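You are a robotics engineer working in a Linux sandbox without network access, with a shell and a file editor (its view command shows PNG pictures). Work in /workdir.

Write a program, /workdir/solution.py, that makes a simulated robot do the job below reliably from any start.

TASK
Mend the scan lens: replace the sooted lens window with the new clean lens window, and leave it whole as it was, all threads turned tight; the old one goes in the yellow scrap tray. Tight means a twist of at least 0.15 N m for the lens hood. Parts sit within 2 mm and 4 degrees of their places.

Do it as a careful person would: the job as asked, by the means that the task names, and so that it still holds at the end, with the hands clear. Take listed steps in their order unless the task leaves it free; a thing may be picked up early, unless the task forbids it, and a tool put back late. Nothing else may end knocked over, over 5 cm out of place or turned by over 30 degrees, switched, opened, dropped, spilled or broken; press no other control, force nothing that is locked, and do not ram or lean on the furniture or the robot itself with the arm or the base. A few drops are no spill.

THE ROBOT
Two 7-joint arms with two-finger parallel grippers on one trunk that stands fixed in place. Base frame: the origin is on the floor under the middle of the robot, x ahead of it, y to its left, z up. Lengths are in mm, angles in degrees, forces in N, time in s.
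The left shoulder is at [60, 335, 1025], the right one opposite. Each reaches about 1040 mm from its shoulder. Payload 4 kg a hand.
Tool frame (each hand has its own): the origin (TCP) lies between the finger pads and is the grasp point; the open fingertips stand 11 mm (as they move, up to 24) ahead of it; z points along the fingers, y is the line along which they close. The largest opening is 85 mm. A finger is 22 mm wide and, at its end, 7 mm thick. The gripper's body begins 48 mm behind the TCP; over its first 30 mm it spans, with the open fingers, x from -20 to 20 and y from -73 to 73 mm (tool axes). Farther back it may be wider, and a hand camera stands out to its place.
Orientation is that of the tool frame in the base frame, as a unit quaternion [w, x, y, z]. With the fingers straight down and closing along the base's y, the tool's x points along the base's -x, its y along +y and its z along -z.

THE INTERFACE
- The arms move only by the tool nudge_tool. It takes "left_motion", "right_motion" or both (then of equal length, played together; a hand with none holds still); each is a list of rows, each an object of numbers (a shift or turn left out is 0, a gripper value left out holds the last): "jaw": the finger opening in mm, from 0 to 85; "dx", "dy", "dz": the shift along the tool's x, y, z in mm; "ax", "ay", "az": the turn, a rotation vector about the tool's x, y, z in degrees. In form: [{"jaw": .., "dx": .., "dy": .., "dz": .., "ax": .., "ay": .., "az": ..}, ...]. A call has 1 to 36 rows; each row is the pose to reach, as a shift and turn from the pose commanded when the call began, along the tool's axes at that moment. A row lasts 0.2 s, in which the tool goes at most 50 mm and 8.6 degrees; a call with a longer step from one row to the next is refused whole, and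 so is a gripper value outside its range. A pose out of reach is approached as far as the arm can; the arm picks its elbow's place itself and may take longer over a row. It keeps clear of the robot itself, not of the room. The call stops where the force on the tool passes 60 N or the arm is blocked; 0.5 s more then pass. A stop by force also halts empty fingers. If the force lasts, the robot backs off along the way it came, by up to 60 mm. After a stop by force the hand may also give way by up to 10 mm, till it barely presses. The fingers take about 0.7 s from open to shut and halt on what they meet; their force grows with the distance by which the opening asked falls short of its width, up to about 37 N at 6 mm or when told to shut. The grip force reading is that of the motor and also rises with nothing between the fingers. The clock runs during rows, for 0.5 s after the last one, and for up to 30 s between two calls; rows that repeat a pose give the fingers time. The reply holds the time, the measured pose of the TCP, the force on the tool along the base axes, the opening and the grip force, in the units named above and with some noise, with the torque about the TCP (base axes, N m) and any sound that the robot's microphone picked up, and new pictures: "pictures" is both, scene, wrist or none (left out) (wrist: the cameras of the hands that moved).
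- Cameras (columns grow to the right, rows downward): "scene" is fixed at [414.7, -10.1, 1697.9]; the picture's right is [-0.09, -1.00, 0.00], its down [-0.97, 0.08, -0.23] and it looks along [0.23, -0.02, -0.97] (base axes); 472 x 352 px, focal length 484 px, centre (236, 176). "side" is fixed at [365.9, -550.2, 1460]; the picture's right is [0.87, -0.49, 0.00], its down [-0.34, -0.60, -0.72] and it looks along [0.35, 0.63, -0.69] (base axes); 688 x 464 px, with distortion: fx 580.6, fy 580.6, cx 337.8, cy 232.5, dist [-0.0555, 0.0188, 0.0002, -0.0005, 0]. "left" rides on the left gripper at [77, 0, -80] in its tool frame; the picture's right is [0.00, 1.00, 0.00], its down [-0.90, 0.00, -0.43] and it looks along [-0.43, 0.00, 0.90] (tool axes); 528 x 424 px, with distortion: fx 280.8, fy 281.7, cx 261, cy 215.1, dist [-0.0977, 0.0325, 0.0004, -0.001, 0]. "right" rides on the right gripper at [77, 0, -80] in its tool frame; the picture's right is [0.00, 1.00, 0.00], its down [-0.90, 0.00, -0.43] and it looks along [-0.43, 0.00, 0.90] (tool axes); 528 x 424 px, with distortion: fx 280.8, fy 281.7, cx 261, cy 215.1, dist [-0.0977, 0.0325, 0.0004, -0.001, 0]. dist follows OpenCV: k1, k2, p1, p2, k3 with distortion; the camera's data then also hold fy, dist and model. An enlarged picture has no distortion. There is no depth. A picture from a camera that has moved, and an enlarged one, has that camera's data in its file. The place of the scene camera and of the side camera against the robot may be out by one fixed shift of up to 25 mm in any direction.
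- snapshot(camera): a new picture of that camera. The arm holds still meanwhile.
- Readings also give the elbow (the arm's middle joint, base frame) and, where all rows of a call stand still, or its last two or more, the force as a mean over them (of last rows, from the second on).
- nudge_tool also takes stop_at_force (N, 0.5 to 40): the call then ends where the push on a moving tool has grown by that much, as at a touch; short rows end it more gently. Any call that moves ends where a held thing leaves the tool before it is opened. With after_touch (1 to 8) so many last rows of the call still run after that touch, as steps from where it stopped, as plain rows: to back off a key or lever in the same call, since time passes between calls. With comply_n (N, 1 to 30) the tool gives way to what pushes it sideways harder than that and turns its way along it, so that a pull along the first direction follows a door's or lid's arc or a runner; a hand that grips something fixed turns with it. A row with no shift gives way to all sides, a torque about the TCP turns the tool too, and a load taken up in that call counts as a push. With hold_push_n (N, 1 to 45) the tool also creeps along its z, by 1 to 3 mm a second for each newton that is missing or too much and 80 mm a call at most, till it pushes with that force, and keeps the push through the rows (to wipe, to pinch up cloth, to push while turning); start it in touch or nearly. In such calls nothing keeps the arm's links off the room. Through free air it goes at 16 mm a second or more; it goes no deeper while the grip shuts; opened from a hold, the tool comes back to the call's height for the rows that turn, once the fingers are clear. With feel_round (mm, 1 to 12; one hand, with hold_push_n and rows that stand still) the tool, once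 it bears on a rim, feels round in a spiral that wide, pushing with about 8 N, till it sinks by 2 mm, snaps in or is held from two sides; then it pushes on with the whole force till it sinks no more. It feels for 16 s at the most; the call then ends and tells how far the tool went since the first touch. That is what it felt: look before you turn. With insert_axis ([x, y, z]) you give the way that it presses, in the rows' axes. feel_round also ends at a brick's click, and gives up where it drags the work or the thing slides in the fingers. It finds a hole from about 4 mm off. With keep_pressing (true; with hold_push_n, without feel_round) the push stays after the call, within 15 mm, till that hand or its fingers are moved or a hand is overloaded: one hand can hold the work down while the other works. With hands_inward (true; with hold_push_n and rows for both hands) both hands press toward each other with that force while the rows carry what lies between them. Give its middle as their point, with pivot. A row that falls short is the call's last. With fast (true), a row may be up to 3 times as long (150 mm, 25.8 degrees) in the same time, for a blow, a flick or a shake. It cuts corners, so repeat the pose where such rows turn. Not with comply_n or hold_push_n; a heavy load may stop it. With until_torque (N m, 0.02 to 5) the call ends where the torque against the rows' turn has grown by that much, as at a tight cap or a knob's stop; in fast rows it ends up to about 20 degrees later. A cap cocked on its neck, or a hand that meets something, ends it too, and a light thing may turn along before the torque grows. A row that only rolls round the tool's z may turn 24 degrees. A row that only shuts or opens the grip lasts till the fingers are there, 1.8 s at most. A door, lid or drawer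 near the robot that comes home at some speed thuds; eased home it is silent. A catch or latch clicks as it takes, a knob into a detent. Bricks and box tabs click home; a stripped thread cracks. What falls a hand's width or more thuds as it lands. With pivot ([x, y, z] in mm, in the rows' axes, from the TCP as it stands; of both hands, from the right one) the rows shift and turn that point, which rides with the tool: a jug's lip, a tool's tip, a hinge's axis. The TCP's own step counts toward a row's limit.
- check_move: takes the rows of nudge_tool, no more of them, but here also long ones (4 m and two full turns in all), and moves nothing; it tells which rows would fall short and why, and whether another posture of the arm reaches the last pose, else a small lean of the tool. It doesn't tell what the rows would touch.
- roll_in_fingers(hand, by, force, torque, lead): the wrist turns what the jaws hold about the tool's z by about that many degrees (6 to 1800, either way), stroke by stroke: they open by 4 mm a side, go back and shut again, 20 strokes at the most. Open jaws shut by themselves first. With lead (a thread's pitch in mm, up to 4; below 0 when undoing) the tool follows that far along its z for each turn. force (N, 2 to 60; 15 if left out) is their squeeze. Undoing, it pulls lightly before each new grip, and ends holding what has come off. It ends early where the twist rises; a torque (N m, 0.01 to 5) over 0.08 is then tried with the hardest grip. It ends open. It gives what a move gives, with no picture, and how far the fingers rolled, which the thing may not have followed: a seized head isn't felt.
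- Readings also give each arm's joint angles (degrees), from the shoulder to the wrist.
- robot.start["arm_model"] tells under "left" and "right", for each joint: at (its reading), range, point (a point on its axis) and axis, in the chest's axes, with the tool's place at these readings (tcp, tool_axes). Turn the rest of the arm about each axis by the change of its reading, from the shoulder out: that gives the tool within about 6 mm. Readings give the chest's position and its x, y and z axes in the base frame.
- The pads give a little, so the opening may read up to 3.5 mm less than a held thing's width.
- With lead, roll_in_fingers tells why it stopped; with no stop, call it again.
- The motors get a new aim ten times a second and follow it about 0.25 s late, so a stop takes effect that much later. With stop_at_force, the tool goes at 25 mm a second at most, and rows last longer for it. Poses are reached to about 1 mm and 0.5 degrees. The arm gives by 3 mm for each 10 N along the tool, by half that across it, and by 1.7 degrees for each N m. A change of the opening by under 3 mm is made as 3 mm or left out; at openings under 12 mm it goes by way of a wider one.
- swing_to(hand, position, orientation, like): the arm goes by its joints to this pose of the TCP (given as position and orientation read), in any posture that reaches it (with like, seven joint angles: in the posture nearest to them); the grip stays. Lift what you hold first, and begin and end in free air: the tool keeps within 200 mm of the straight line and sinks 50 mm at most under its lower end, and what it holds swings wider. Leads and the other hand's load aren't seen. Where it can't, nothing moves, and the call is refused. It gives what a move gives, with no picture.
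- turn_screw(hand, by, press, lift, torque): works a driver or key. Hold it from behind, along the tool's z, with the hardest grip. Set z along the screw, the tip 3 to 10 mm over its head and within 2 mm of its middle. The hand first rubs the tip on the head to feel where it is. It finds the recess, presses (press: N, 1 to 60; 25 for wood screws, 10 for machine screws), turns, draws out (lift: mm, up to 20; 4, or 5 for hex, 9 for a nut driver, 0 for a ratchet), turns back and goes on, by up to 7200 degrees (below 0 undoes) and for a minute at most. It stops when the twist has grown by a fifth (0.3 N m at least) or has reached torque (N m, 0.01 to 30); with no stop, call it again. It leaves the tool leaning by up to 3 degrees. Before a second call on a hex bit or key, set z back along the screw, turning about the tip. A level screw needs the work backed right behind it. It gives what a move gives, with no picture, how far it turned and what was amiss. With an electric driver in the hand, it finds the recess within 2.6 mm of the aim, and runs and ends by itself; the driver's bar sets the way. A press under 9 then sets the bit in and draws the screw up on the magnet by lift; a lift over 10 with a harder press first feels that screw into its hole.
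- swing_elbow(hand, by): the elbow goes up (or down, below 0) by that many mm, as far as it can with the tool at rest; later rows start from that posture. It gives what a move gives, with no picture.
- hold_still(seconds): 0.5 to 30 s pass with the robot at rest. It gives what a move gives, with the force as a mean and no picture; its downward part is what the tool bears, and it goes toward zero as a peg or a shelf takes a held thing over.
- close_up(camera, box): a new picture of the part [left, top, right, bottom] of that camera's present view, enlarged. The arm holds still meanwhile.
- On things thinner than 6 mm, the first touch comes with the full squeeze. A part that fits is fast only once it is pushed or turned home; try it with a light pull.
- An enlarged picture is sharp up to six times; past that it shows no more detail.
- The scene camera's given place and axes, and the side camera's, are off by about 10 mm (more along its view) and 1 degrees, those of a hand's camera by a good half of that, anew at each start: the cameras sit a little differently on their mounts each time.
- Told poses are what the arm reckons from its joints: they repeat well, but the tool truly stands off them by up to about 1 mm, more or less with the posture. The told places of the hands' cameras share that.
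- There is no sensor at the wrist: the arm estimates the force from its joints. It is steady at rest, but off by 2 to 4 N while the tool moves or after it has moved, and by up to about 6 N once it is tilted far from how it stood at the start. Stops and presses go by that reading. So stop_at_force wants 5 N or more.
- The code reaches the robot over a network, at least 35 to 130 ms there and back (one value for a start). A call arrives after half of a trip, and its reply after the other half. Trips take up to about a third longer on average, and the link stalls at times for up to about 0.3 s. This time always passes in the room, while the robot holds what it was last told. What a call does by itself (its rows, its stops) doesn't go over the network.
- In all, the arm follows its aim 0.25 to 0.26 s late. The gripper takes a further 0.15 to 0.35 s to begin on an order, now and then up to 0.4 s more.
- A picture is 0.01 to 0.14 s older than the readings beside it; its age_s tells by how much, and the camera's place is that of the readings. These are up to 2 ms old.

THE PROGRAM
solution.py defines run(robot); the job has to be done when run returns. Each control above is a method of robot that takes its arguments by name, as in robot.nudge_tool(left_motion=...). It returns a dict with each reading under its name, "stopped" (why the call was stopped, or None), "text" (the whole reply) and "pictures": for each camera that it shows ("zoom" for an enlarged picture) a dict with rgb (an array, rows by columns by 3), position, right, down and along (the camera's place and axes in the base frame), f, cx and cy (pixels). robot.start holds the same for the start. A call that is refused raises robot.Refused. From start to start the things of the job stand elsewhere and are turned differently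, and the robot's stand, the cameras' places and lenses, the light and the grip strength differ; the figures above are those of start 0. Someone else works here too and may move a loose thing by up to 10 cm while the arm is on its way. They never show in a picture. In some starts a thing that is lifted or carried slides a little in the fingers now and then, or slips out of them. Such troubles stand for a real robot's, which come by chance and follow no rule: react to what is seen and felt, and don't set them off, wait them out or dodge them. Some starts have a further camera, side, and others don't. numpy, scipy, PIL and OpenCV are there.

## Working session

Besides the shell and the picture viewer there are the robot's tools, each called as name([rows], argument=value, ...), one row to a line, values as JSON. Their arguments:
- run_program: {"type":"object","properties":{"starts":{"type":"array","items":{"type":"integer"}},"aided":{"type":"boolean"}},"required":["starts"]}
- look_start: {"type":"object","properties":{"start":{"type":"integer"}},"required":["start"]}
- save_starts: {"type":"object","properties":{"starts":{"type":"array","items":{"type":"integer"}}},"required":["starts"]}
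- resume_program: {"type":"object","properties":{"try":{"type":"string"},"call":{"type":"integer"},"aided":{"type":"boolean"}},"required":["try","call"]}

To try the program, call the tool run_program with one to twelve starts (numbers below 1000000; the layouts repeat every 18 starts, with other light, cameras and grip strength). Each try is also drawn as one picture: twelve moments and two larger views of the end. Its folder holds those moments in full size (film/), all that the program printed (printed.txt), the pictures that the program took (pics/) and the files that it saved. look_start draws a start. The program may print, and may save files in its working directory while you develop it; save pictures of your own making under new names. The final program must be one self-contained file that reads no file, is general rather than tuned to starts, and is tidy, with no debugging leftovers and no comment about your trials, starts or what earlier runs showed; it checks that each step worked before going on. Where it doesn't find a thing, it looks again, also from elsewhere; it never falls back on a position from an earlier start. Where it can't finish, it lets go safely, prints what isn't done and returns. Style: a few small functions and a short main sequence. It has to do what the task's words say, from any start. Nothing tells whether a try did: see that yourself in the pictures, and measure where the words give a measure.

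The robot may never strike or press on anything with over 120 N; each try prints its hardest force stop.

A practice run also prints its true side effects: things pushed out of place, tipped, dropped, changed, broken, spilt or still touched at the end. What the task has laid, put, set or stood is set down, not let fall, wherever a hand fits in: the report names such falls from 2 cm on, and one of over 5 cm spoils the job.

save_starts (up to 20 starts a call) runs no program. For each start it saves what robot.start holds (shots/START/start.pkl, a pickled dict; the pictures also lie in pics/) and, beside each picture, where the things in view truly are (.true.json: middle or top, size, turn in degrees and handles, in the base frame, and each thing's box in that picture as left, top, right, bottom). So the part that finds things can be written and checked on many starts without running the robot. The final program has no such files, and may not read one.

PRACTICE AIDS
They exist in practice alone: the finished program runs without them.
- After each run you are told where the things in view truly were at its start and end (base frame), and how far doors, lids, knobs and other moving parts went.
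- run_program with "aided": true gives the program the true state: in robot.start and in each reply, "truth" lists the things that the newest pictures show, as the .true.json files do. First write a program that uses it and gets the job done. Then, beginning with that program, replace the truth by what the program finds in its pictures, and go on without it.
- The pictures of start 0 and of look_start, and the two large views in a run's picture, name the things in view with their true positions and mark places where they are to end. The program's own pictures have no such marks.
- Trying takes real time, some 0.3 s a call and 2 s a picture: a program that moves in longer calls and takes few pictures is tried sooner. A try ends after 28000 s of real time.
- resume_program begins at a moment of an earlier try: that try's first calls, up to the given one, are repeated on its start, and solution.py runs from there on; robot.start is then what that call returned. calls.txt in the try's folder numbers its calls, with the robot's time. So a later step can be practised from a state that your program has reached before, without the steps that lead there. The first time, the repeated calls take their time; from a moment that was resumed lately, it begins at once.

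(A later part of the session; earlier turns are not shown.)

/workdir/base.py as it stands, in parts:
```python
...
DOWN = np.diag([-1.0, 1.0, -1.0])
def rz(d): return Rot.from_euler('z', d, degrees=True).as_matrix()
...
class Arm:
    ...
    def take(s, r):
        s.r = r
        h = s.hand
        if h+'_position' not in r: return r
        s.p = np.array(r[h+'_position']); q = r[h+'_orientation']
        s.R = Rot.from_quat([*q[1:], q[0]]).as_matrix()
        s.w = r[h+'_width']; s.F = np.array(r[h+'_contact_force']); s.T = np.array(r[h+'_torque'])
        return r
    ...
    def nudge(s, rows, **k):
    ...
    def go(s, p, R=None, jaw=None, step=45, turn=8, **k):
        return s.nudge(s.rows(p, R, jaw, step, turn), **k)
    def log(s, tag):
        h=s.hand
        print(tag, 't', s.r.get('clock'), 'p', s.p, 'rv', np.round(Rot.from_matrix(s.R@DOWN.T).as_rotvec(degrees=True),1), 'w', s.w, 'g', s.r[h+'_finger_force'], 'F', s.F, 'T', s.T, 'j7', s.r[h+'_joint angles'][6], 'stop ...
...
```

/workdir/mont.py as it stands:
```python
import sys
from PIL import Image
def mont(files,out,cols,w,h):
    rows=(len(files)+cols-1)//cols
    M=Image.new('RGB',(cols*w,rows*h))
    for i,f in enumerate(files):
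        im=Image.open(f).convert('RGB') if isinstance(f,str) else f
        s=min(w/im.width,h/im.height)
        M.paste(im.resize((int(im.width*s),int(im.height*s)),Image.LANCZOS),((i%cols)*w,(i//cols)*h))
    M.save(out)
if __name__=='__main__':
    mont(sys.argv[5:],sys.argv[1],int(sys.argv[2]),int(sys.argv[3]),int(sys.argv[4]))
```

```bash
cd /workdir; ls runs; R=$(ls -d runs/* | tail -1); echo $R; ls $R; cut -c1-200 $R/printed.txt | head -30
```

```text
002_start0
003_start0
004_start0
005_start0
006_start1
006_start10
006_start14
006_start16
runs/006_start16
calls.txt
data.pkl
film
film.png
pics
printed.txt
solution.py
survey t 1.2 p [ 540.1  190.1 1049.2] rv [ 0.1  0.2 10.1] w 85.0 g 0.0 F [0.2 1.2 0.1] T [-0.25  0.05  0.14] j7 145.2 stop None
survey t 2.7 p [ 540.  -191.  1049.7] rv [  0.    0.  -10.2] w 85.0 g 0.1 F [ 1.7  0.2 -0.7] T [-0.03  0.29  0.04] j7 147.4 stop None
view t 5.0 p [627.9  42.5 922.5] rv [ 24.4 -36.   -1.4] w 85.0 g 0.1 F [ 0.4 -1.6 -1.7] T [ 0.38 -0.08  0.39] j7 112.4 stop None
view t 7.1 p [711.3  96.2 880. ] rv [ 10.7 -15.4  -1.7] w 85.0 g 0.1 F [ 0.3 -1.2  0.4] T [ 0.28 -0.05  0.16] j7 138.9 stop None
view t 9.4 p [710.7  97.  879.2] rv [ 20.4  -4.  -90.9] w 85.0 g 0.1 F [ 1.1 -0.5  0.5] T [0.25 0.23 0.14] j7 70.3 stop None
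view t 11.9 p [711.   96.4 880.2] rv [-24.1 -16.6 175.8] w 85.0 g 0.1 F [ 1.  -1.6 -1.4] T [0.29 0.12 0.18] j7 -16.1 stop None
view t 14.3 p [680.1  75.5 857.6] rv [-55.  -37.3 165.6] w 85.0 g 0.0 F [ 0.  -1.  -0.6] T [ 0.27 -0.08  0.2 ] j7 44.6 stop None
view t 16.4 p [704.1  54.7 870.8] rv [ 40.9  14.  -93.7] w 85.0 g 0.0 F [-1.  -0.7 -0.8] T [ 0.16 -0.09  0.03] j7 109.8 stop None
view t 18.9 p [680.3  76.4 857.1] rv [ 24.6 -36.5  -1.6] w 85.0 g 0.0 F [-1.1 -2.5 -0.3] T [ 0.45 -0.18  0.37] j7 176.5 stop None
view t 24.3 p [650.9 142.2 951.7] rv [-12.8 -25.9  17. ] w 85.0 g 0.0 F [1.4 1.1 2.4] T [-0.14  0.35 -0.01] j7 112.1 stop None
view t 26.3 p [731.6 115.8 885.2] rv [-1.8 -3.6 17.4] w 85.0 g 0.1 F [ 1.  -0.4  1.4] T [0.11 0.13 0.04] j7 135.7 stop None
view t 28.4 p [731.3 116.4 884.4] rv [ -4.3  -1.2 107.5] w 85.0 g 0.0 F [ 1.8 -0.1  3.5] T [-0.16  0.17  0.05] j7 64.0 stop None
view t 30.8 p [731.4 115.9 884.6] rv [   4.9   -2.6 -162.4] w 85.0 g 0.1 F [-0.2  2.2  1.9] T [-0.37 -0.1  -0.04] j7 -23.0 stop None
view t 32.6 p [691.8 129.2 872.4] rv [  36.6  -18.5 -158.1] w 85.0 g 0.1 F [1.8 1.3 1. ] T [-0.33  0.22 -0.05] j7 13.6 stop None
view t 34.7 p [714.4 158.8 883. ] rv [-28.   15.2 108. ] w 85.0 g 0.1 F [2.4 0.5 3.8] T [ 0.12  0.25 -0.24] j7 77.5 stop None
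view t 37.0 p [691.7 128.3 872.5] rv [-12.7 -25.9  16.9] w 85.0 g 0.0 F [4.7 1.  2.4] T [-0.06  0.77 -0.12] j7 128.9 stop None
grip t 42.3 p [738.3 114.  821.2] rv [-0.1 -0.1 72.4] w 53.8 g 32.9 F [3.  0.9 1.6] T [-0.47 -0.37 -0.02] j7 89.9 stop None
cw t 43.8 p [738.3 114.  821.1] rv [-0.1  0.  68.5] w 53.8 g 32.3 F [ 1.4 -0.3  1.5] T [0.11 0.34 0.05] j7 93.7 stop None
cw t 45.2 p [738.3 113.9 821.1] rv [ 0.   0.  64.4] w 53.8 g 32.4 F [0.6 1.4 2.3] T [-0.28 -0.5   0.17] j7 97.7 stop None
cw t 46.6 p [738.3 113.9 821. ] rv [ 0.1  0.  60.4] w 53.8 g 32.7 F [0.5 0.2 4.1] T [-0.13  0.21  0.12] j7 101.6 stop None
cw t 48.1 p [738.3 113.9 821. ] rv [ 0.1  0.  56.5] w 53.8 g 32.9 F [1.6 1.2 5.6] T [-0.36 -0.12  0.22] j7 105.4 stop None
cw t 49.5 p [738.3 113.9 821. ] rv [ 0.1  0.  52.5] w 53.8 g 33.5 F [4.6 0.9 3. ] T [-0.23  0.63  0.19] j7 109.3 stop None
cw t 50.9 p [738.2 113.9 821. ] rv [ 0.1  0.  48.5] w 53.8 g 33.0 F [2.  1.3 1.1] T [-0.39 -0.08 -0.11] j7 113.1 stop None
      scan lens [738.0, 113.0, 770.0] -53.0 0 [740.0, 801.0]
      clean lens window [673.0, -75.0, 753.0] -176.0 0 [746.0, 761.0]
      window collar [738.0, 113.0, 808.0] -58.0 0 [801.0, 815.0]
      lens hood [738.0, 113.0, 806.0] -77.0 0 [793.0, 819.0]
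      sooted lens window [738.0, 113.0, 803.0] -57.0 0 [796.0, 811.0]
ccw t 52.5 p [738.3 113.9 821. ] rv [ 0.1  0.  52.5] w 53.8 g 33.0 F [0.2 0.8 3.2] T [-0.32 -0.35 -0.05] j7 109.2 stop None
ccw t 53.9 p [738.3 113.9 821. ] rv [ 0.  -0.1 56.5] w 53.8 g 32.8 F [3.5 1.1 2. ] T [-0.08  0.67  0.28] j7 105.4 stop None
```

```bash
cd /workdir; cut -c1-260 runs/006_start14/printed.txt | sed -n 8,18p; cat > e6.py <<'E'
import time
np.set_printoptions(suppress=True, precision=2)
Z = np.array([0,0,1.])
def run(robot):
    T = {t['name']: t for t in robot.start['truth']}
    L = np.array(T['lens hood']['centre']); L[2]=0; y0=T['scan lens']['yaw']
    dist = {h: np.linalg.norm(L[:2]-[60,330*sg]) for h,sg in (('left',1),('right',-1))}
    h=min(dist,key=dist.get); A=Arm(robot,h); sg = 1 if h=='left' else -1
    az = np.degrees(np.arctan2(L[1]-330*sg, L[0]-60))
    R=rz(az+(200 if sg>0 else -50))@DOWN
    def lg(tag):
        T = {t['name']: t for t in A.r['truth']}
        w=lambda a:(a+180)%360-180
        print(tag, 'hand',round(w(Rot.from_matrix(A.R@R.T).as_rotvec(degrees=True)[2])),'hood',w(T['lens hood']['yaw']-y0),'lens',w(T['scan lens']['yaw']-y0),'Tz',A.T[2],'Fz',A.F[2],(A.r['stopped'] or '')[:60],[l for l in A.r['text'].split('\n') if not l.startswith(('left','right','chest','clock','stopped'))])
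    A.go(L+900*Z,R,jaw=70); A.go(L+850*Z,R,pictures='wrist'); A.go(L+821*Z,R,step=15); A.nudge([{'jaw':40}]); A.log('grip')
    for th in (0.1,0.15,0.2,0.25,0.3,0.4,0.5):
        A.nudge([{'az':2*i} for i in range(1,16)],until_torque=th); lg(th)
    for i in range(3):
        A.nudge([{'az':-2*i} for i in range(1,11)]); lg('ccw')
    A.nudge([{'az':-10*i} for i in range(1,11)]); lg('ccw')
    r=A.take(robot.roll_in_fingers(hand=h,by=240,lead=1,torque=0.25,force=30)); lg('roll'); print(r['stopped'])
E
cat base.py e6.py > solution.py
```

```text
view t 14.2 p [584.8 -58.7 920.3] rv [-35.9   3.2  83.9] w 85.3 g 0.0 F [-1.3 -1.1 -0.6] T [-0.29 -0.35  0.33] j7 114.1 stop None
view t 17.0 p [558.7 -79.6 900.4] rv [-14.8 -40.7  -5.6] w 85.3 g 0.0 F [ 0.   0.8 -1.4] T [-0.38 -0.22  0.24] j7 162.1 stop None
view t 21.9 p [ 565.2 -136.4  965.4] rv [ 18.8 -26.6 -15.3] w 85.3 g 0.1 F [ 0.2 -0.5 -0.8] T [0.18 0.06 0.06] j7 85.5 stop None
view t 23.3 p [ 647.  -101.   904.3] rv [  7.4  -4.1 -14.7] w 85.3 g 0.1 F [-0.7 -0.2  0.8] T [ 0.11 -0.03  0.07] j7 114.8 stop None
view t 26.0 p [ 646.8 -100.1  903.8] rv [   9.4    2.3 -104.6] w 85.3 g 0.0 F [-0.5 -0.4  1.5] T [0.17 0.04 0.18] j7 55.9 stop None
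view t 27.9 p [646.9 -99.4 904.2] rv [ -6.7 -10.7 164.9] w 85.3 g 0.1 F [ 0.3 -0.9  0.4] T [0.1  0.23 0.08] j7 -3.6 stop None
view t 29.6 p [ 608.4 -113.6  889.5] rv [-38.  -27.  158.4] w 85.3 g 0.1 F [-2.5  1.1  0.6] T [-0.2  -0.17 -0.19] j7 34.7 stop None
view t 31.8 p [ 634.3 -144.   896.9] rv [  32.6   19.1 -103.1] w 85.3 g 0.1 F [ 1.1 -0.7 -1.5] T [0.27 0.18 0.05] j7 109.5 stop None
view t 33.8 p [ 609.2 -113.7  889.7] rv [ 18.9 -26.6 -15. ] w 85.3 g 0.1 F [ 0.4 -0.3 -1.1] T [0.32 0.06 0.08] j7 171.8 stop None
grip t 38.6 p [653.6 -92.8 840.5] rv [  9.   -0.5 -69.5] w 40.1 g 0.0 F [1.3 2.3 3.1] T [-0.16  0.05  0.04] j7 111.2 stop None
cw t 40.0 p [653.  -92.8 840.5] rv [  9.3  -0.2 -73.3] w 40.1 g 0.1 F [1.  1.3 1.4] T [-0.01 -0.09  0.09] j7 108.1 stop None
```

run_program(starts=[2,13,17], aided=true)

```text
start 2: the program ran to its end; ended at 54 s after 16 calls; force stops 0; side effects: none; picture: runs/007_start2/film.png
truly, at the start (base frame, mm): scan lens middle [626.0, 21.0, 770.0], turned -51.0 degrees; clean lens window middle [646.0, -177.0, 753.0], turned 98.0 degrees; window collar middle [626.0, 21.0, 808.0], turned -51.0 degrees; lens hood middle [626.0, 21.0, 806.0], turned -51.0 degrees; sooted lens window middle [626.0, 21.0, 803.0], turned -51.0 degrees; lens scrap top [637.0, 217.0, 744.0], turned -63.0 degrees; lens parts board middle [633.0, -196.0, 743.0], turned -87.0 degrees; yellow scrap tray middle [637.0, 217.0, 753.0], turned -63.0 degrees; scan lens leaflet middle [890.0, -140.0, 873.0], turned -90.0 degrees
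truly, at the end (base frame, mm): scan lens middle [625.0, 21.0, 770.0], turned -53.0 degrees; clean lens window middle [646.0, -177.0, 753.0], turned 98.0 degrees; window collar middle [625.0, 21.0, 808.0], turned -63.0 degrees; lens hood middle [625.0, 21.0, 805.0], turned -105.0 degrees; sooted lens window middle [625.0, 21.0, 803.0], turned -59.0 degrees; lens scrap top [637.0, 217.0, 744.0], turned -63.0 degrees; yellow scrap tray middle [637.0, 217.0, 753.0], turned -63.0 degrees; lens parts board middle [633.0, -196.0, 743.0], turned -87.0 degrees; grey spacer middle [838.0, 183.0, 748.0], turned -90.0 degrees; metal card middle [868.0, 140.0, 740.0], turned -90.0 degrees; metal card middle [869.0, 141.0, 743.0], turned -90.0 degrees; scan lens leaflet middle [890.0, -140.0, 873.0], turned -90.0 degrees; grey spacer middle [897.0, 183.0, 748.0], turned -90.0 degrees
grip t 8.3 p [626.7  21.2 820.8] rv [ -0.3  -0.2 171.2] w 54.0 g 28.8 F [-0.1  0.4  0.7] T [-0.03  0.23  0.15] j7 -26.0 stop None
0.1 hand -1 hood -1.0 lens 0.0 Tz 0.21 Fz 1.8 stopped in row 3 (left hand): the torque grew by the amount  []
0.15 hand -5 hood -5.0 lens 0.0 Tz 0.16 Fz 1.6 stopped in row 3 (left hand): the torque grew by the amount  []
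0.2 hand -35 hood -33.0 lens 0.0 Tz -0.08 Fz 1.6  []
0.25 hand -43 hood -42.0 lens 0.0 Tz 0.1 Fz 1.9 stopped in row 5 (left hand): the torque grew by the amount  []
0.3 hand -65 hood -62.0 lens 0.0 Tz -0.09 Fz 2.1 stopped in row 12 (left hand): the torque grew by the amount []
0.4 hand -67 hood -63.0 lens 0.0 Tz -0.42 Fz 1.2 stopped in row 3 (left hand): the torque grew by the amount  []
0.5 hand -70 hood -66.0 lens -1.0 Tz -0.24 Fz 1.5 stopped in row 3 (left hand): the torque grew by the amount  []
ccw hand -50 hood -46.0 lens 0.0 Tz -0.18 Fz -0.2  []
ccw hand -30 hood -26.0 lens 0.0 Tz -0.14 Fz 0.7  []
ccw hand -10 hood -6.0 lens 0.0 Tz -0.07 Fz 1.5  []
ccw hand 90 hood 94.0 lens 0.0 Tz -0.07 Fz -0.5  []
roll hand 2 hood -54.0 lens -2.0 Tz -0.03 Fz 0.3 the twist at the wrist rose to the torque asked for ['fingers rolled: 144.0', 'strokes: 3']
the twist at the wrist rose to the torque asked for

start 13: the program ran to its end; ended at 53 s after 16 calls; force stops 0; side effects: none; picture: runs/007_start13/film.png
truly, at the start (base frame, mm): scan lens middle [614.0, -51.0, 770.0], turned -136.0 degrees; clean lens window middle [564.0, -261.0, 752.0], turned -26.0 degrees; window collar middle [614.0, -51.0, 808.0], turned -136.0 degrees; lens hood middle [614.0, -51.0, 806.0], turned -136.0 degrees; sooted lens window middle [614.0, -51.0, 803.0], turned -136.0 degrees; lens scrap top [676.0, 182.0, 744.0], turned -67.0 degrees; lens parts board middle [657.0, -263.0, 743.0], turned -98.0 degrees; yellow scrap tray middle [676.0, 182.0, 753.0], turned -67.0 degrees
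truly, at the end (base frame, mm): scan lens middle [615.0, -54.0, 770.0], turned -145.0 degrees; clean lens window middle [564.0, -261.0, 752.0], turned -26.0 degrees; window collar middle [615.0, -54.0, 808.0], turned -153.0 degrees; lens hood middle [615.0, -54.0, 805.0], turned 159.0 degrees; sooted lens window middle [615.0, -54.0, 803.0], turned -150.0 degrees; lens scrap top [676.0, 182.0, 744.0], turned -67.0 degrees; lens parts board middle [657.0, -263.0, 743.0], turned -98.0 degrees; yellow scrap tray middle [676.0, 182.0, 753.0], turned -67.0 degrees; grey spacer middle [838.0, 133.0, 748.0], turned -90.0 degrees; metal card middle [868.0, 90.0, 740.0], turned -90.0 degrees; metal card middle [869.0, 91.0, 743.0], turned -90.0 degrees; metal card middle [869.0, 91.0, 741.0], turned -91.0 degrees; metal card middle [869.0, 91.0, 742.0], turned -90.0 degrees; scan lens leaflet middle [895.0, -195.0, 873.0], turned -90.0 degrees; grey spacer middle [897.0, 133.0, 748.0], turned -90.0 degrees; filter plug middle [770.0, -391.0, 628.0], turned 0.0 degrees
grip t 7.1 p [613.6 -51.4 820.6] rv [ -0.1   0.3 -23. ] w 54.0 g 36.7 F [-1.9 -2.8  1.6] T [-0.28  0.17 -0.02] j7 114.0 stop None
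0.1 hand -6 hood -6.0 lens 0.0 Tz -0.11 Fz 1.3 stopped in row 4 (right hand): the torque grew by the amount []
0.15 hand -6 hood -6.0 lens 0.0 Tz -0.15 Fz 0.5 stopped in row 2 (right hand): the torque grew by the amount []
0.2 hand -10 hood -9.0 lens 1.0 Tz 0.01 Fz 0.2 stopped in row 3 (right hand): the torque grew by the amount []
0.25 hand -13 hood -13.0 lens 1.0 Tz 0.08 Fz 2.9 stopped in row 3 (right hand): the torque grew by the amount []
0.3 hand -43 hood -42.0 lens -1.0 Tz 0.29 Fz 3.8  []
0.4 hand -73 hood -72.0 lens -7.0 Tz 0.16 Fz 0.1  []
0.5 hand -98 hood -88.0 lens -15.0 Tz -0.06 Fz -0.1 stopped in row 14 (right hand): the torque grew by the amoun []
ccw hand -78 hood -71.0 lens -11.0 Tz -0.07 Fz 0.9  []
ccw hand -58 hood -51.0 lens -11.0 Tz -0.2 Fz 1.1  []
ccw hand -38 hood -31.0 lens -11.0 Tz -0.1 Fz 1.8  []
ccw hand 62 hood 69.0 lens -9.0 Tz -0.08 Fz 3.4  []
roll hand -12 hood -65.0 lens -9.0 Tz 0.04 Fz -0.1 the twist at the wrist rose to the torque asked for ['fingers rolled: 124.0', 'strokes: 3']
the twist at the wrist rose to the torque asked for

start 17: the program ran to its end; ended at 53 s after 16 calls; force stops 0; side effects: none; picture: runs/007_start17/film.png
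truly, at the start (base frame, mm): scan lens middle [615.0, -77.0, 770.0], turned -86.0 degrees; clean lens window middle [730.0, -256.0, 753.0], turned -86.0 degrees; window collar middle [615.0, -77.0, 808.0], turned -86.0 degrees; lens hood middle [615.0, -77.0, 806.0], turned -86.0 degrees; sooted lens window middle [615.0, -77.0, 803.0], turned -86.0 degrees; lens scrap top [585.0, 92.0, 744.0], turned -95.0 degrees; yellow scrap tray middle [585.0, 92.0, 753.0], turned -95.0 degrees; lens parts board middle [659.0, -318.0, 743.0], turned -81.0 degrees
truly, at the end (base frame, mm): scan lens middle [615.0, -80.0, 770.0], turned -83.0 degrees; clean lens window middle [730.0, -256.0, 753.0], turned -86.0 degrees; window collar middle [615.0, -80.0, 808.0], turned -94.0 degrees; lens hood middle [615.0, -80.0, 805.0], turned -136.0 degrees; sooted lens window middle [615.0, -80.0, 803.0], turned -90.0 degrees; lens scrap top [585.0, 92.0, 744.0], turned -95.0 degrees; yellow scrap tray middle [585.0, 92.0, 753.0], turned -95.0 degrees; lens parts board middle [659.0, -318.0, 743.0], turned -81.0 degrees; grey spacer middle [838.0, 83.0, 748.0], turned -90.0 degrees; metal card middle [869.0, 41.0, 743.0], turned -90.0 degrees; scan lens leaflet middle [890.0, -240.0, 873.0], turned -90.0 degrees; grey spacer middle [897.0, 83.0, 748.0], turned -90.0 degrees
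grip t 5.4 p [615.  -77.9 821.6] rv [  0.   -0.1 -25.4] w 53.5 g 35.2 F [-1.  -1.1  2.3] T [-0.18  0.26  0.  ] j7 101.1 stop None
0.1 hand 0 hood 0.0 lens 0.0 Tz 0.05 Fz 0.9 stopped in row 2 (right hand): the torque grew by the amount []
0.15 hand -11 hood -11.0 lens 0.0 Tz 0.05 Fz 1.0 stopped in row 7 (right hand): the torque grew by the amount []
0.2 hand -16 hood -16.0 lens 0.0 Tz 0.18 Fz 0.0 stopped in row 4 (right hand): the torque grew by the amount []
0.25 hand -46 hood -45.0 lens 0.0 Tz 0.13 Fz 0.3 stopped in row 15 (right hand): the torque grew by the amoun []
0.3 hand -54 hood -53.0 lens 0.0 Tz -0.15 Fz 1.6 stopped in row 6 (right hand): the torque grew by the amount []
0.4 hand -63 hood -62.0 lens -1.0 Tz -0.21 Fz 0.4 stopped in row 6 (right hand): the torque grew by the amount []
0.5 hand -92 hood -84.0 lens -7.0 Tz -0.05 Fz 1.1  []
ccw hand -73 hood -66.0 lens -1.0 Tz -0.28 Fz 2.4  []
ccw hand -53 hood -46.0 lens 1.0 Tz -0.02 Fz 1.4  []
ccw hand -33 hood -26.0 lens 3.0 Tz -0.18 Fz 1.7  []
ccw hand 67 hood 74.0 lens 4.0 Tz 0.06 Fz 1.1  []
roll hand 3 hood -50.0 lens 3.0 Tz -0.14 Fz 0.6 the twist at the wrist rose to the torque asked for ['fingers rolled: 124.0', 'strokes: 3']
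the twist at the wrist rose to the torque asked for
```

```bash
cd /workdir; python3 - <<'E'
s=open('e6.py').read()
i=s.index("    for th in")
s=s[:i]+'''    A.nudge([{'az':-10*i} for i in range(1,5)]); lg('ccw')
    ths = {626:(0.05,0.1,0.15,0.2),614:(0.08,0.15,0.25,0.3),615:(0.2,0.3,0.35,0.45)}.get(int(L[0]))
    if ths:
        for th in ths:
            r=A.take(robot.roll_in_fingers(hand=h,by=150,lead=1,torque=th,force=20)); lg(th); print(r['clock'], A.p)
    else:
        A.nudge([{'dz':2},{'dz':4},{'dz':6},{'dz':6}]); lg('press')
        for i in range(18):
            A.nudge([{'az':2*i} for i in range(1,6)]); lg('cw')
'''
open('e7.py','w').write(s)
E
cat base.py e7.py > solution.py
```

```text
(no output)
```

run_program(starts=[2,13,17,3], aided=true)

```text
start 2: the program ran to its end; ended at 58 s after 9 calls; force stops 0; side effects: none; picture: runs/008_start2/film.png
truly, at the start (base frame, mm): scan lens middle [626.0, 21.0, 770.0], turned -51.0 degrees; clean lens window middle [646.0, -177.0, 753.0], turned 98.0 degrees; window collar middle [626.0, 21.0, 808.0], turned -51.0 degrees; lens hood middle [626.0, 21.0, 806.0], turned -51.0 degrees; sooted lens window middle [626.0, 21.0, 803.0], turned -51.0 degrees; lens scrap top [637.0, 217.0, 744.0], turned -63.0 degrees; lens parts board middle [633.0, -196.0, 743.0], turned -87.0 degrees; yellow scrap tray middle [637.0, 217.0, 753.0], turned -63.0 degrees; scan lens leaflet middle [890.0, -140.0, 873.0], turned -90.0 degrees
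truly, at the end (base frame, mm): scan lens middle [626.0, 21.0, 770.0], turned -51.0 degrees; clean lens window middle [646.0, -177.0, 753.0], turned 98.0 degrees; window collar middle [626.0, 21.0, 808.0], turned -52.0 degrees; lens hood middle [626.0, 21.0, 806.0], turned -78.0 degrees; sooted lens window middle [626.0, 21.0, 803.0], turned -52.0 degrees; lens scrap top [637.0, 217.0, 744.0], turned -63.0 degrees; yellow scrap tray middle [637.0, 217.0, 753.0], turned -63.0 degrees; lens parts board middle [633.0, -196.0, 743.0], turned -87.0 degrees; grey spacer middle [838.0, 183.0, 748.0], turned -90.0 degrees; metal card middle [868.0, 140.0, 740.0], turned -90.0 degrees; metal card middle [869.0, 141.0, 743.0], turned -90.0 degrees; scan lens leaflet middle [890.0, -140.0, 873.0], turned -90.0 degrees; grey spacer middle [897.0, 183.0, 748.0], turned -90.0 degrees
grip t 8.3 p [626.7  21.2 821.1] rv [ -0.3  -0.2 171.2] w 54.0 g 28.8 F [0.4 0.  0.9] T [-0.11  0.22  0.11] j7 -26.0 stop None
ccw hand 40 hood 41.0 lens 0.0 Tz 0.14 Fz -0.3  []
0.05 hand 23 hood 23.0 lens 0.0 Tz 0.02 Fz -0.1 the twist at the wrist rose to the torque asked for ['fingers rolled: 17.0', 'strokes: 2']
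21.5 [626.6  21.5 821.2]
0.1 hand 8 hood 7.0 lens 0.0 Tz -0.03 Fz -0.3 the twist at the wrist rose to the torque asked for ['fingers rolled: 2.0', 'strokes: 2']
34.0 [626.6  21.3 821.4]
0.15 hand -19 hood -21.0 lens 0.0 Tz -0.01 Fz -0.7 the twist at the wrist rose to the torque asked for ['fingers rolled: 12.0', 'strokes: 2']
46.4 [626.5  21.  821.5]
0.2 hand -24 hood -27.0 lens 0.0 Tz -0.04 Fz -0.5 the twist at the wrist rose to the torque asked for ['fingers rolled: 2.0', 'strokes: 2']
57.9 [626.3  20.9 821.6]

start 13: the program ran to its end; ended at 63 s after 9 calls; force stops 0; side effects: none; picture: runs/008_start13/film.png
truly, at the start (base frame, mm): scan lens middle [614.0, -51.0, 770.0], turned -136.0 degrees; clean lens window middle [564.0, -261.0, 752.0], turned -26.0 degrees; window collar middle [614.0, -51.0, 808.0], turned -136.0 degrees; lens hood middle [614.0, -51.0, 806.0], turned -136.0 degrees; sooted lens window middle [614.0, -51.0, 803.0], turned -136.0 degrees; lens scrap top [676.0, 182.0, 744.0], turned -67.0 degrees; lens parts board middle [657.0, -263.0, 743.0], turned -98.0 degrees; yellow scrap tray middle [676.0, 182.0, 753.0], turned -67.0 degrees
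truly, at the end (base frame, mm): scan lens middle [615.0, -52.0, 770.0], turned -136.0 degrees; clean lens window middle [564.0, -261.0, 752.0], turned -26.0 degrees; window collar middle [615.0, -52.0, 808.0], turned -141.0 degrees; lens hood middle [615.0, -52.0, 805.0], turned 162.0 degrees; sooted lens window middle [615.0, -52.0, 803.0], turned -139.0 degrees; lens scrap top [676.0, 182.0, 744.0], turned -67.0 degrees; lens parts board middle [657.0, -263.0, 743.0], turned -98.0 degrees; yellow scrap tray middle [676.0, 182.0, 753.0], turned -67.0 degrees; grey spacer middle [838.0, 133.0, 748.0], turned -90.0 degrees; metal card middle [868.0, 90.0, 740.0], turned -90.0 degrees; metal card middle [869.0, 91.0, 743.0], turned -90.0 degrees; metal card middle [869.0, 91.0, 742.0], turned -90.0 degrees; scan lens leaflet middle [895.0, -195.0, 873.0], turned -90.0 degrees; grey spacer middle [897.0, 133.0, 748.0], turned -90.0 degrees; filter plug middle [770.0, -391.0, 628.0], turned 0.0 degrees
grip t 7.8 p [613.8 -51.5 821.6] rv [ -0.1  -0.2 -23.3] w 54.0 g 37.0 F [ 0.1 -0.9  1.8] T [-0.26  0.24 -0.02] j7 113.4 stop None
ccw hand 40 hood 41.0 lens 1.0 Tz -0.01 Fz 3.3  []
0.08 hand 15 hood 14.0 lens 0.0 Tz -0.13 Fz 0.4 the twist at the wrist rose to the torque asked for ['fingers rolled: 18.0', 'strokes: 2']
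22.8 [614.2 -51.6 821.7]
0.15 hand 10 hood -27.0 lens 0.0 Tz -0.12 Fz 2.3 the twist at the wrist rose to the torque asked for ['fingers rolled: 37.0', 'strokes: 2']
36.8 [616.4 -52.4 822.5]
0.25 hand -12 hood -50.0 lens 0.0 Tz 0.03 Fz 1.8 the twist at the wrist rose to the torque asked for ['fingers rolled: 17.0', 'strokes: 2']
50.3 [616.2 -52.5 822.5]
0.3 hand -23 hood -62.0 lens 0.0 Tz 0.1 Fz 0.1 the twist at the wrist rose to the torque asked for ['fingers rolled: 2.0', 'strokes: 2']
62.7 [616.1 -52.6 822.4]

start 17: the program ran to its end; ended at 58 s after 9 calls; force stops 0; side effects: none; picture: runs/008_start17/film.png
truly, at the start (base frame, mm): scan lens middle [615.0, -77.0, 770.0], turned -86.0 degrees; clean lens window middle [730.0, -256.0, 753.0], turned -86.0 degrees; window collar middle [615.0, -77.0, 808.0], turned -86.0 degrees; lens hood middle [615.0, -77.0, 806.0], turned -86.0 degrees; sooted lens window middle [615.0, -77.0, 803.0], turned -86.0 degrees; lens scrap top [585.0, 92.0, 744.0], turned -95.0 degrees; yellow scrap tray middle [585.0, 92.0, 753.0], turned -95.0 degrees; lens parts board middle [659.0, -318.0, 743.0], turned -81.0 degrees
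truly, at the end (base frame, mm): scan lens middle [614.0, -77.0, 770.0], turned -87.0 degrees; clean lens window middle [730.0, -256.0, 753.0], turned -86.0 degrees; window collar middle [614.0, -77.0, 808.0], turned -89.0 degrees; lens hood middle [614.0, -77.0, 805.0], turned -158.0 degrees; sooted lens window middle [614.0, -77.0, 803.0], turned -88.0 degrees; lens scrap top [585.0, 92.0, 744.0], turned -95.0 degrees; yellow scrap tray middle [585.0, 92.0, 753.0], turned -95.0 degrees; lens parts board middle [659.0, -318.0, 743.0], turned -81.0 degrees; grey spacer middle [838.0, 83.0, 748.0], turned -90.0 degrees; metal card middle [869.0, 41.0, 743.0], turned -90.0 degrees; scan lens leaflet middle [890.0, -240.0, 873.0], turned -90.0 degrees; grey spacer middle [897.0, 83.0, 748.0], turned -90.0 degrees
grip t 5.4 p [615.  -77.9 821.6] rv [  0.   -0.1 -25.4] w 53.5 g 35.2 F [-1.  -1.1  2.3] T [-0.18  0.26  0.  ] j7 101.1 stop None
ccw hand 40 hood 40.0 lens 0.0 Tz 0.17 Fz 1.9  []
0.2 hand -49 hood -50.0 lens 0.0 Tz -0.18 Fz 1.0 the twist at the wrist rose to the torque asked for ['fingers rolled: 70.0', 'strokes: 3']
21.6 [614.4 -77.9 821. ]
0.3 hand -61 hood -62.0 lens 0.0 Tz -0.06 Fz 0.1 the twist at the wrist rose to the torque asked for ['fingers rolled: 2.0', 'strokes: 2']
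34.0 [614.2 -77.9 820.8]
0.35 hand -69 hood -70.0 lens 0.0 Tz 0.02 Fz 0.2 the twist at the wrist rose to the torque asked for ['fingers rolled: 1.0', 'strokes: 2']
45.7 [614.  -78.2 820.3]
0.45 hand -73 hood -72.0 lens -1.0 Tz -0.05 Fz 0.8 the twist at the wrist rose to the torque asked for ['fingers rolled: 1.0', 'strokes: 2']
57.6 [613.5 -78.  819.6]

start 3: the program ran to its end; ended at 38 s after 24 calls; force stops 0; side effects: lens hood is still touched; picture: runs/008_start3/film.png
truly, at the start (base frame, mm): scan lens middle [619.0, -6.0, 770.0], turned -95.0 degrees; clean lens window middle [660.0, -221.0, 753.0], turned 98.0 degrees; window collar middle [619.0, -6.0, 808.0], turned -95.0 degrees; lens hood middle [619.0, -6.0, 806.0], turned -95.0 degrees; sooted lens window middle [619.0, -6.0, 803.0], turned -95.0 degrees; lens scrap top [591.0, 214.0, 744.0], turned -98.0 degrees; yellow scrap tray middle [591.0, 214.0, 753.0], turned -98.0 degrees; lens parts board middle [640.0, -207.0, 743.0], turned -113.0 degrees; grey spacer middle [838.0, 183.0, 748.0], turned -90.0 degrees; scan lens leaflet middle [890.0, -140.0, 873.0], turned -90.0 degrees
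truly, at the end (base frame, mm): scan lens middle [618.0, -6.0, 770.0], turned -102.0 degrees; clean lens window middle [660.0, -221.0, 753.0], turned 98.0 degrees; window collar middle [618.0, -6.0, 808.0], turned -133.0 degrees; lens hood middle [618.0, -6.0, 805.0], turned 172.0 degrees; sooted lens window middle [618.0, -6.0, 803.0], turned -121.0 degrees; lens scrap top [591.0, 214.0, 744.0], turned -98.0 degrees; lens parts board middle [640.0, -207.0, 743.0], turned -113.0 degrees; yellow scrap tray middle [591.0, 214.0, 753.0], turned -98.0 degrees; scan lens leaflet middle [890.0, -140.0, 873.0], turned -90.0 degrees; grey spacer middle [838.0, 183.0, 748.0], turned -90.0 degrees; metal card middle [869.0, 141.0, 743.0], turned -90.0 degrees; metal card middle [869.0, 141.0, 741.0], turned -91.0 degrees; grey spacer middle [897.0, 183.0, 748.0], turned -90.0 degrees
grip t 6.8 p [618.6  -5.9 821.1] rv [ -0.2  -0.1 -20. ] w 53.9 g 39.0 F [ 0.7 -2.3 -0.3] T [0.63 0.26 0.09] j7 112.5 stop None
ccw hand 40 hood 40.0 lens 0.0 Tz -0.14 Fz -2.9  []
press hand 40 hood 40.0 lens 0.0 Tz -0.15 Fz 7.6  []
cw hand 30 hood 30.0 lens 0.0 Tz -0.07 Fz 6.9  []
cw hand 20 hood 20.0 lens 0.0 Tz -0.16 Fz 7.2  []
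cw hand 10 hood 10.0 lens 0.0 Tz -0.11 Fz 7.4  []
cw hand 0 hood 0.0 lens 0.0 Tz 0.07 Fz 5.3  []
cw hand -10 hood -9.0 lens 0.0 Tz 0.05 Fz 5.4  []
cw hand -20 hood -19.0 lens 0.0 Tz -0.09 Fz 4.1  []
cw hand -30 hood -29.0 lens 0.0 Tz 0.05 Fz 7.3  []
cw hand -39 hood -39.0 lens 0.0 Tz 0.27 Fz 7.6  []
cw hand -50 hood -49.0 lens 0.0 Tz 0.2 Fz 7.0  []
cw hand -59 hood -58.0 lens 0.0 Tz 0.31 Fz 7.4  []
cw hand -69 hood -67.0 lens 0.0 Tz 0.31 Fz 5.0  []
cw hand -79 hood -72.0 lens 0.0 Tz 0.34 Fz 4.5  []
cw hand -89 hood -75.0 lens 0.0 Tz 0.19 Fz 3.0  []
cw hand -99 hood -77.0 lens 0.0 Tz 0.35 Fz 4.7  []
cw hand -109 hood -81.0 lens -2.0 Tz 0.17 Fz 2.2  []
cw hand -119 hood -84.0 lens -2.0 Tz 0.23 Fz 1.4  []
cw hand -129 hood -89.0 lens -5.0 Tz 0.5 Fz 0.5  []
cw hand -139 hood -93.0 lens -7.0 Tz 0.42 Fz 1.7  []
```

```bash
cd /workdir; python3 - <<'E'
import pickle
from PIL import Image
from mont import mont
ims=[]
for s in (1,10,14,16):
    d=pickle.load(open(f'runs/006_start{s}/data.pkl','rb'))
    ims+=[Image.fromarray(d['survey'][h]['rgb']) for h in ('left','right')]
    ims+=[Image.fromarray(d['cal'][h][k]['rgb']) for h,k in (('left',{1:1,10:2,14:3,16:4}[s]),('right',{1:0,10:3,14:5,16:6}[s]))]
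mont(ims,'pics/m.png',4,480,385)
E
```

```text
(no output)
```

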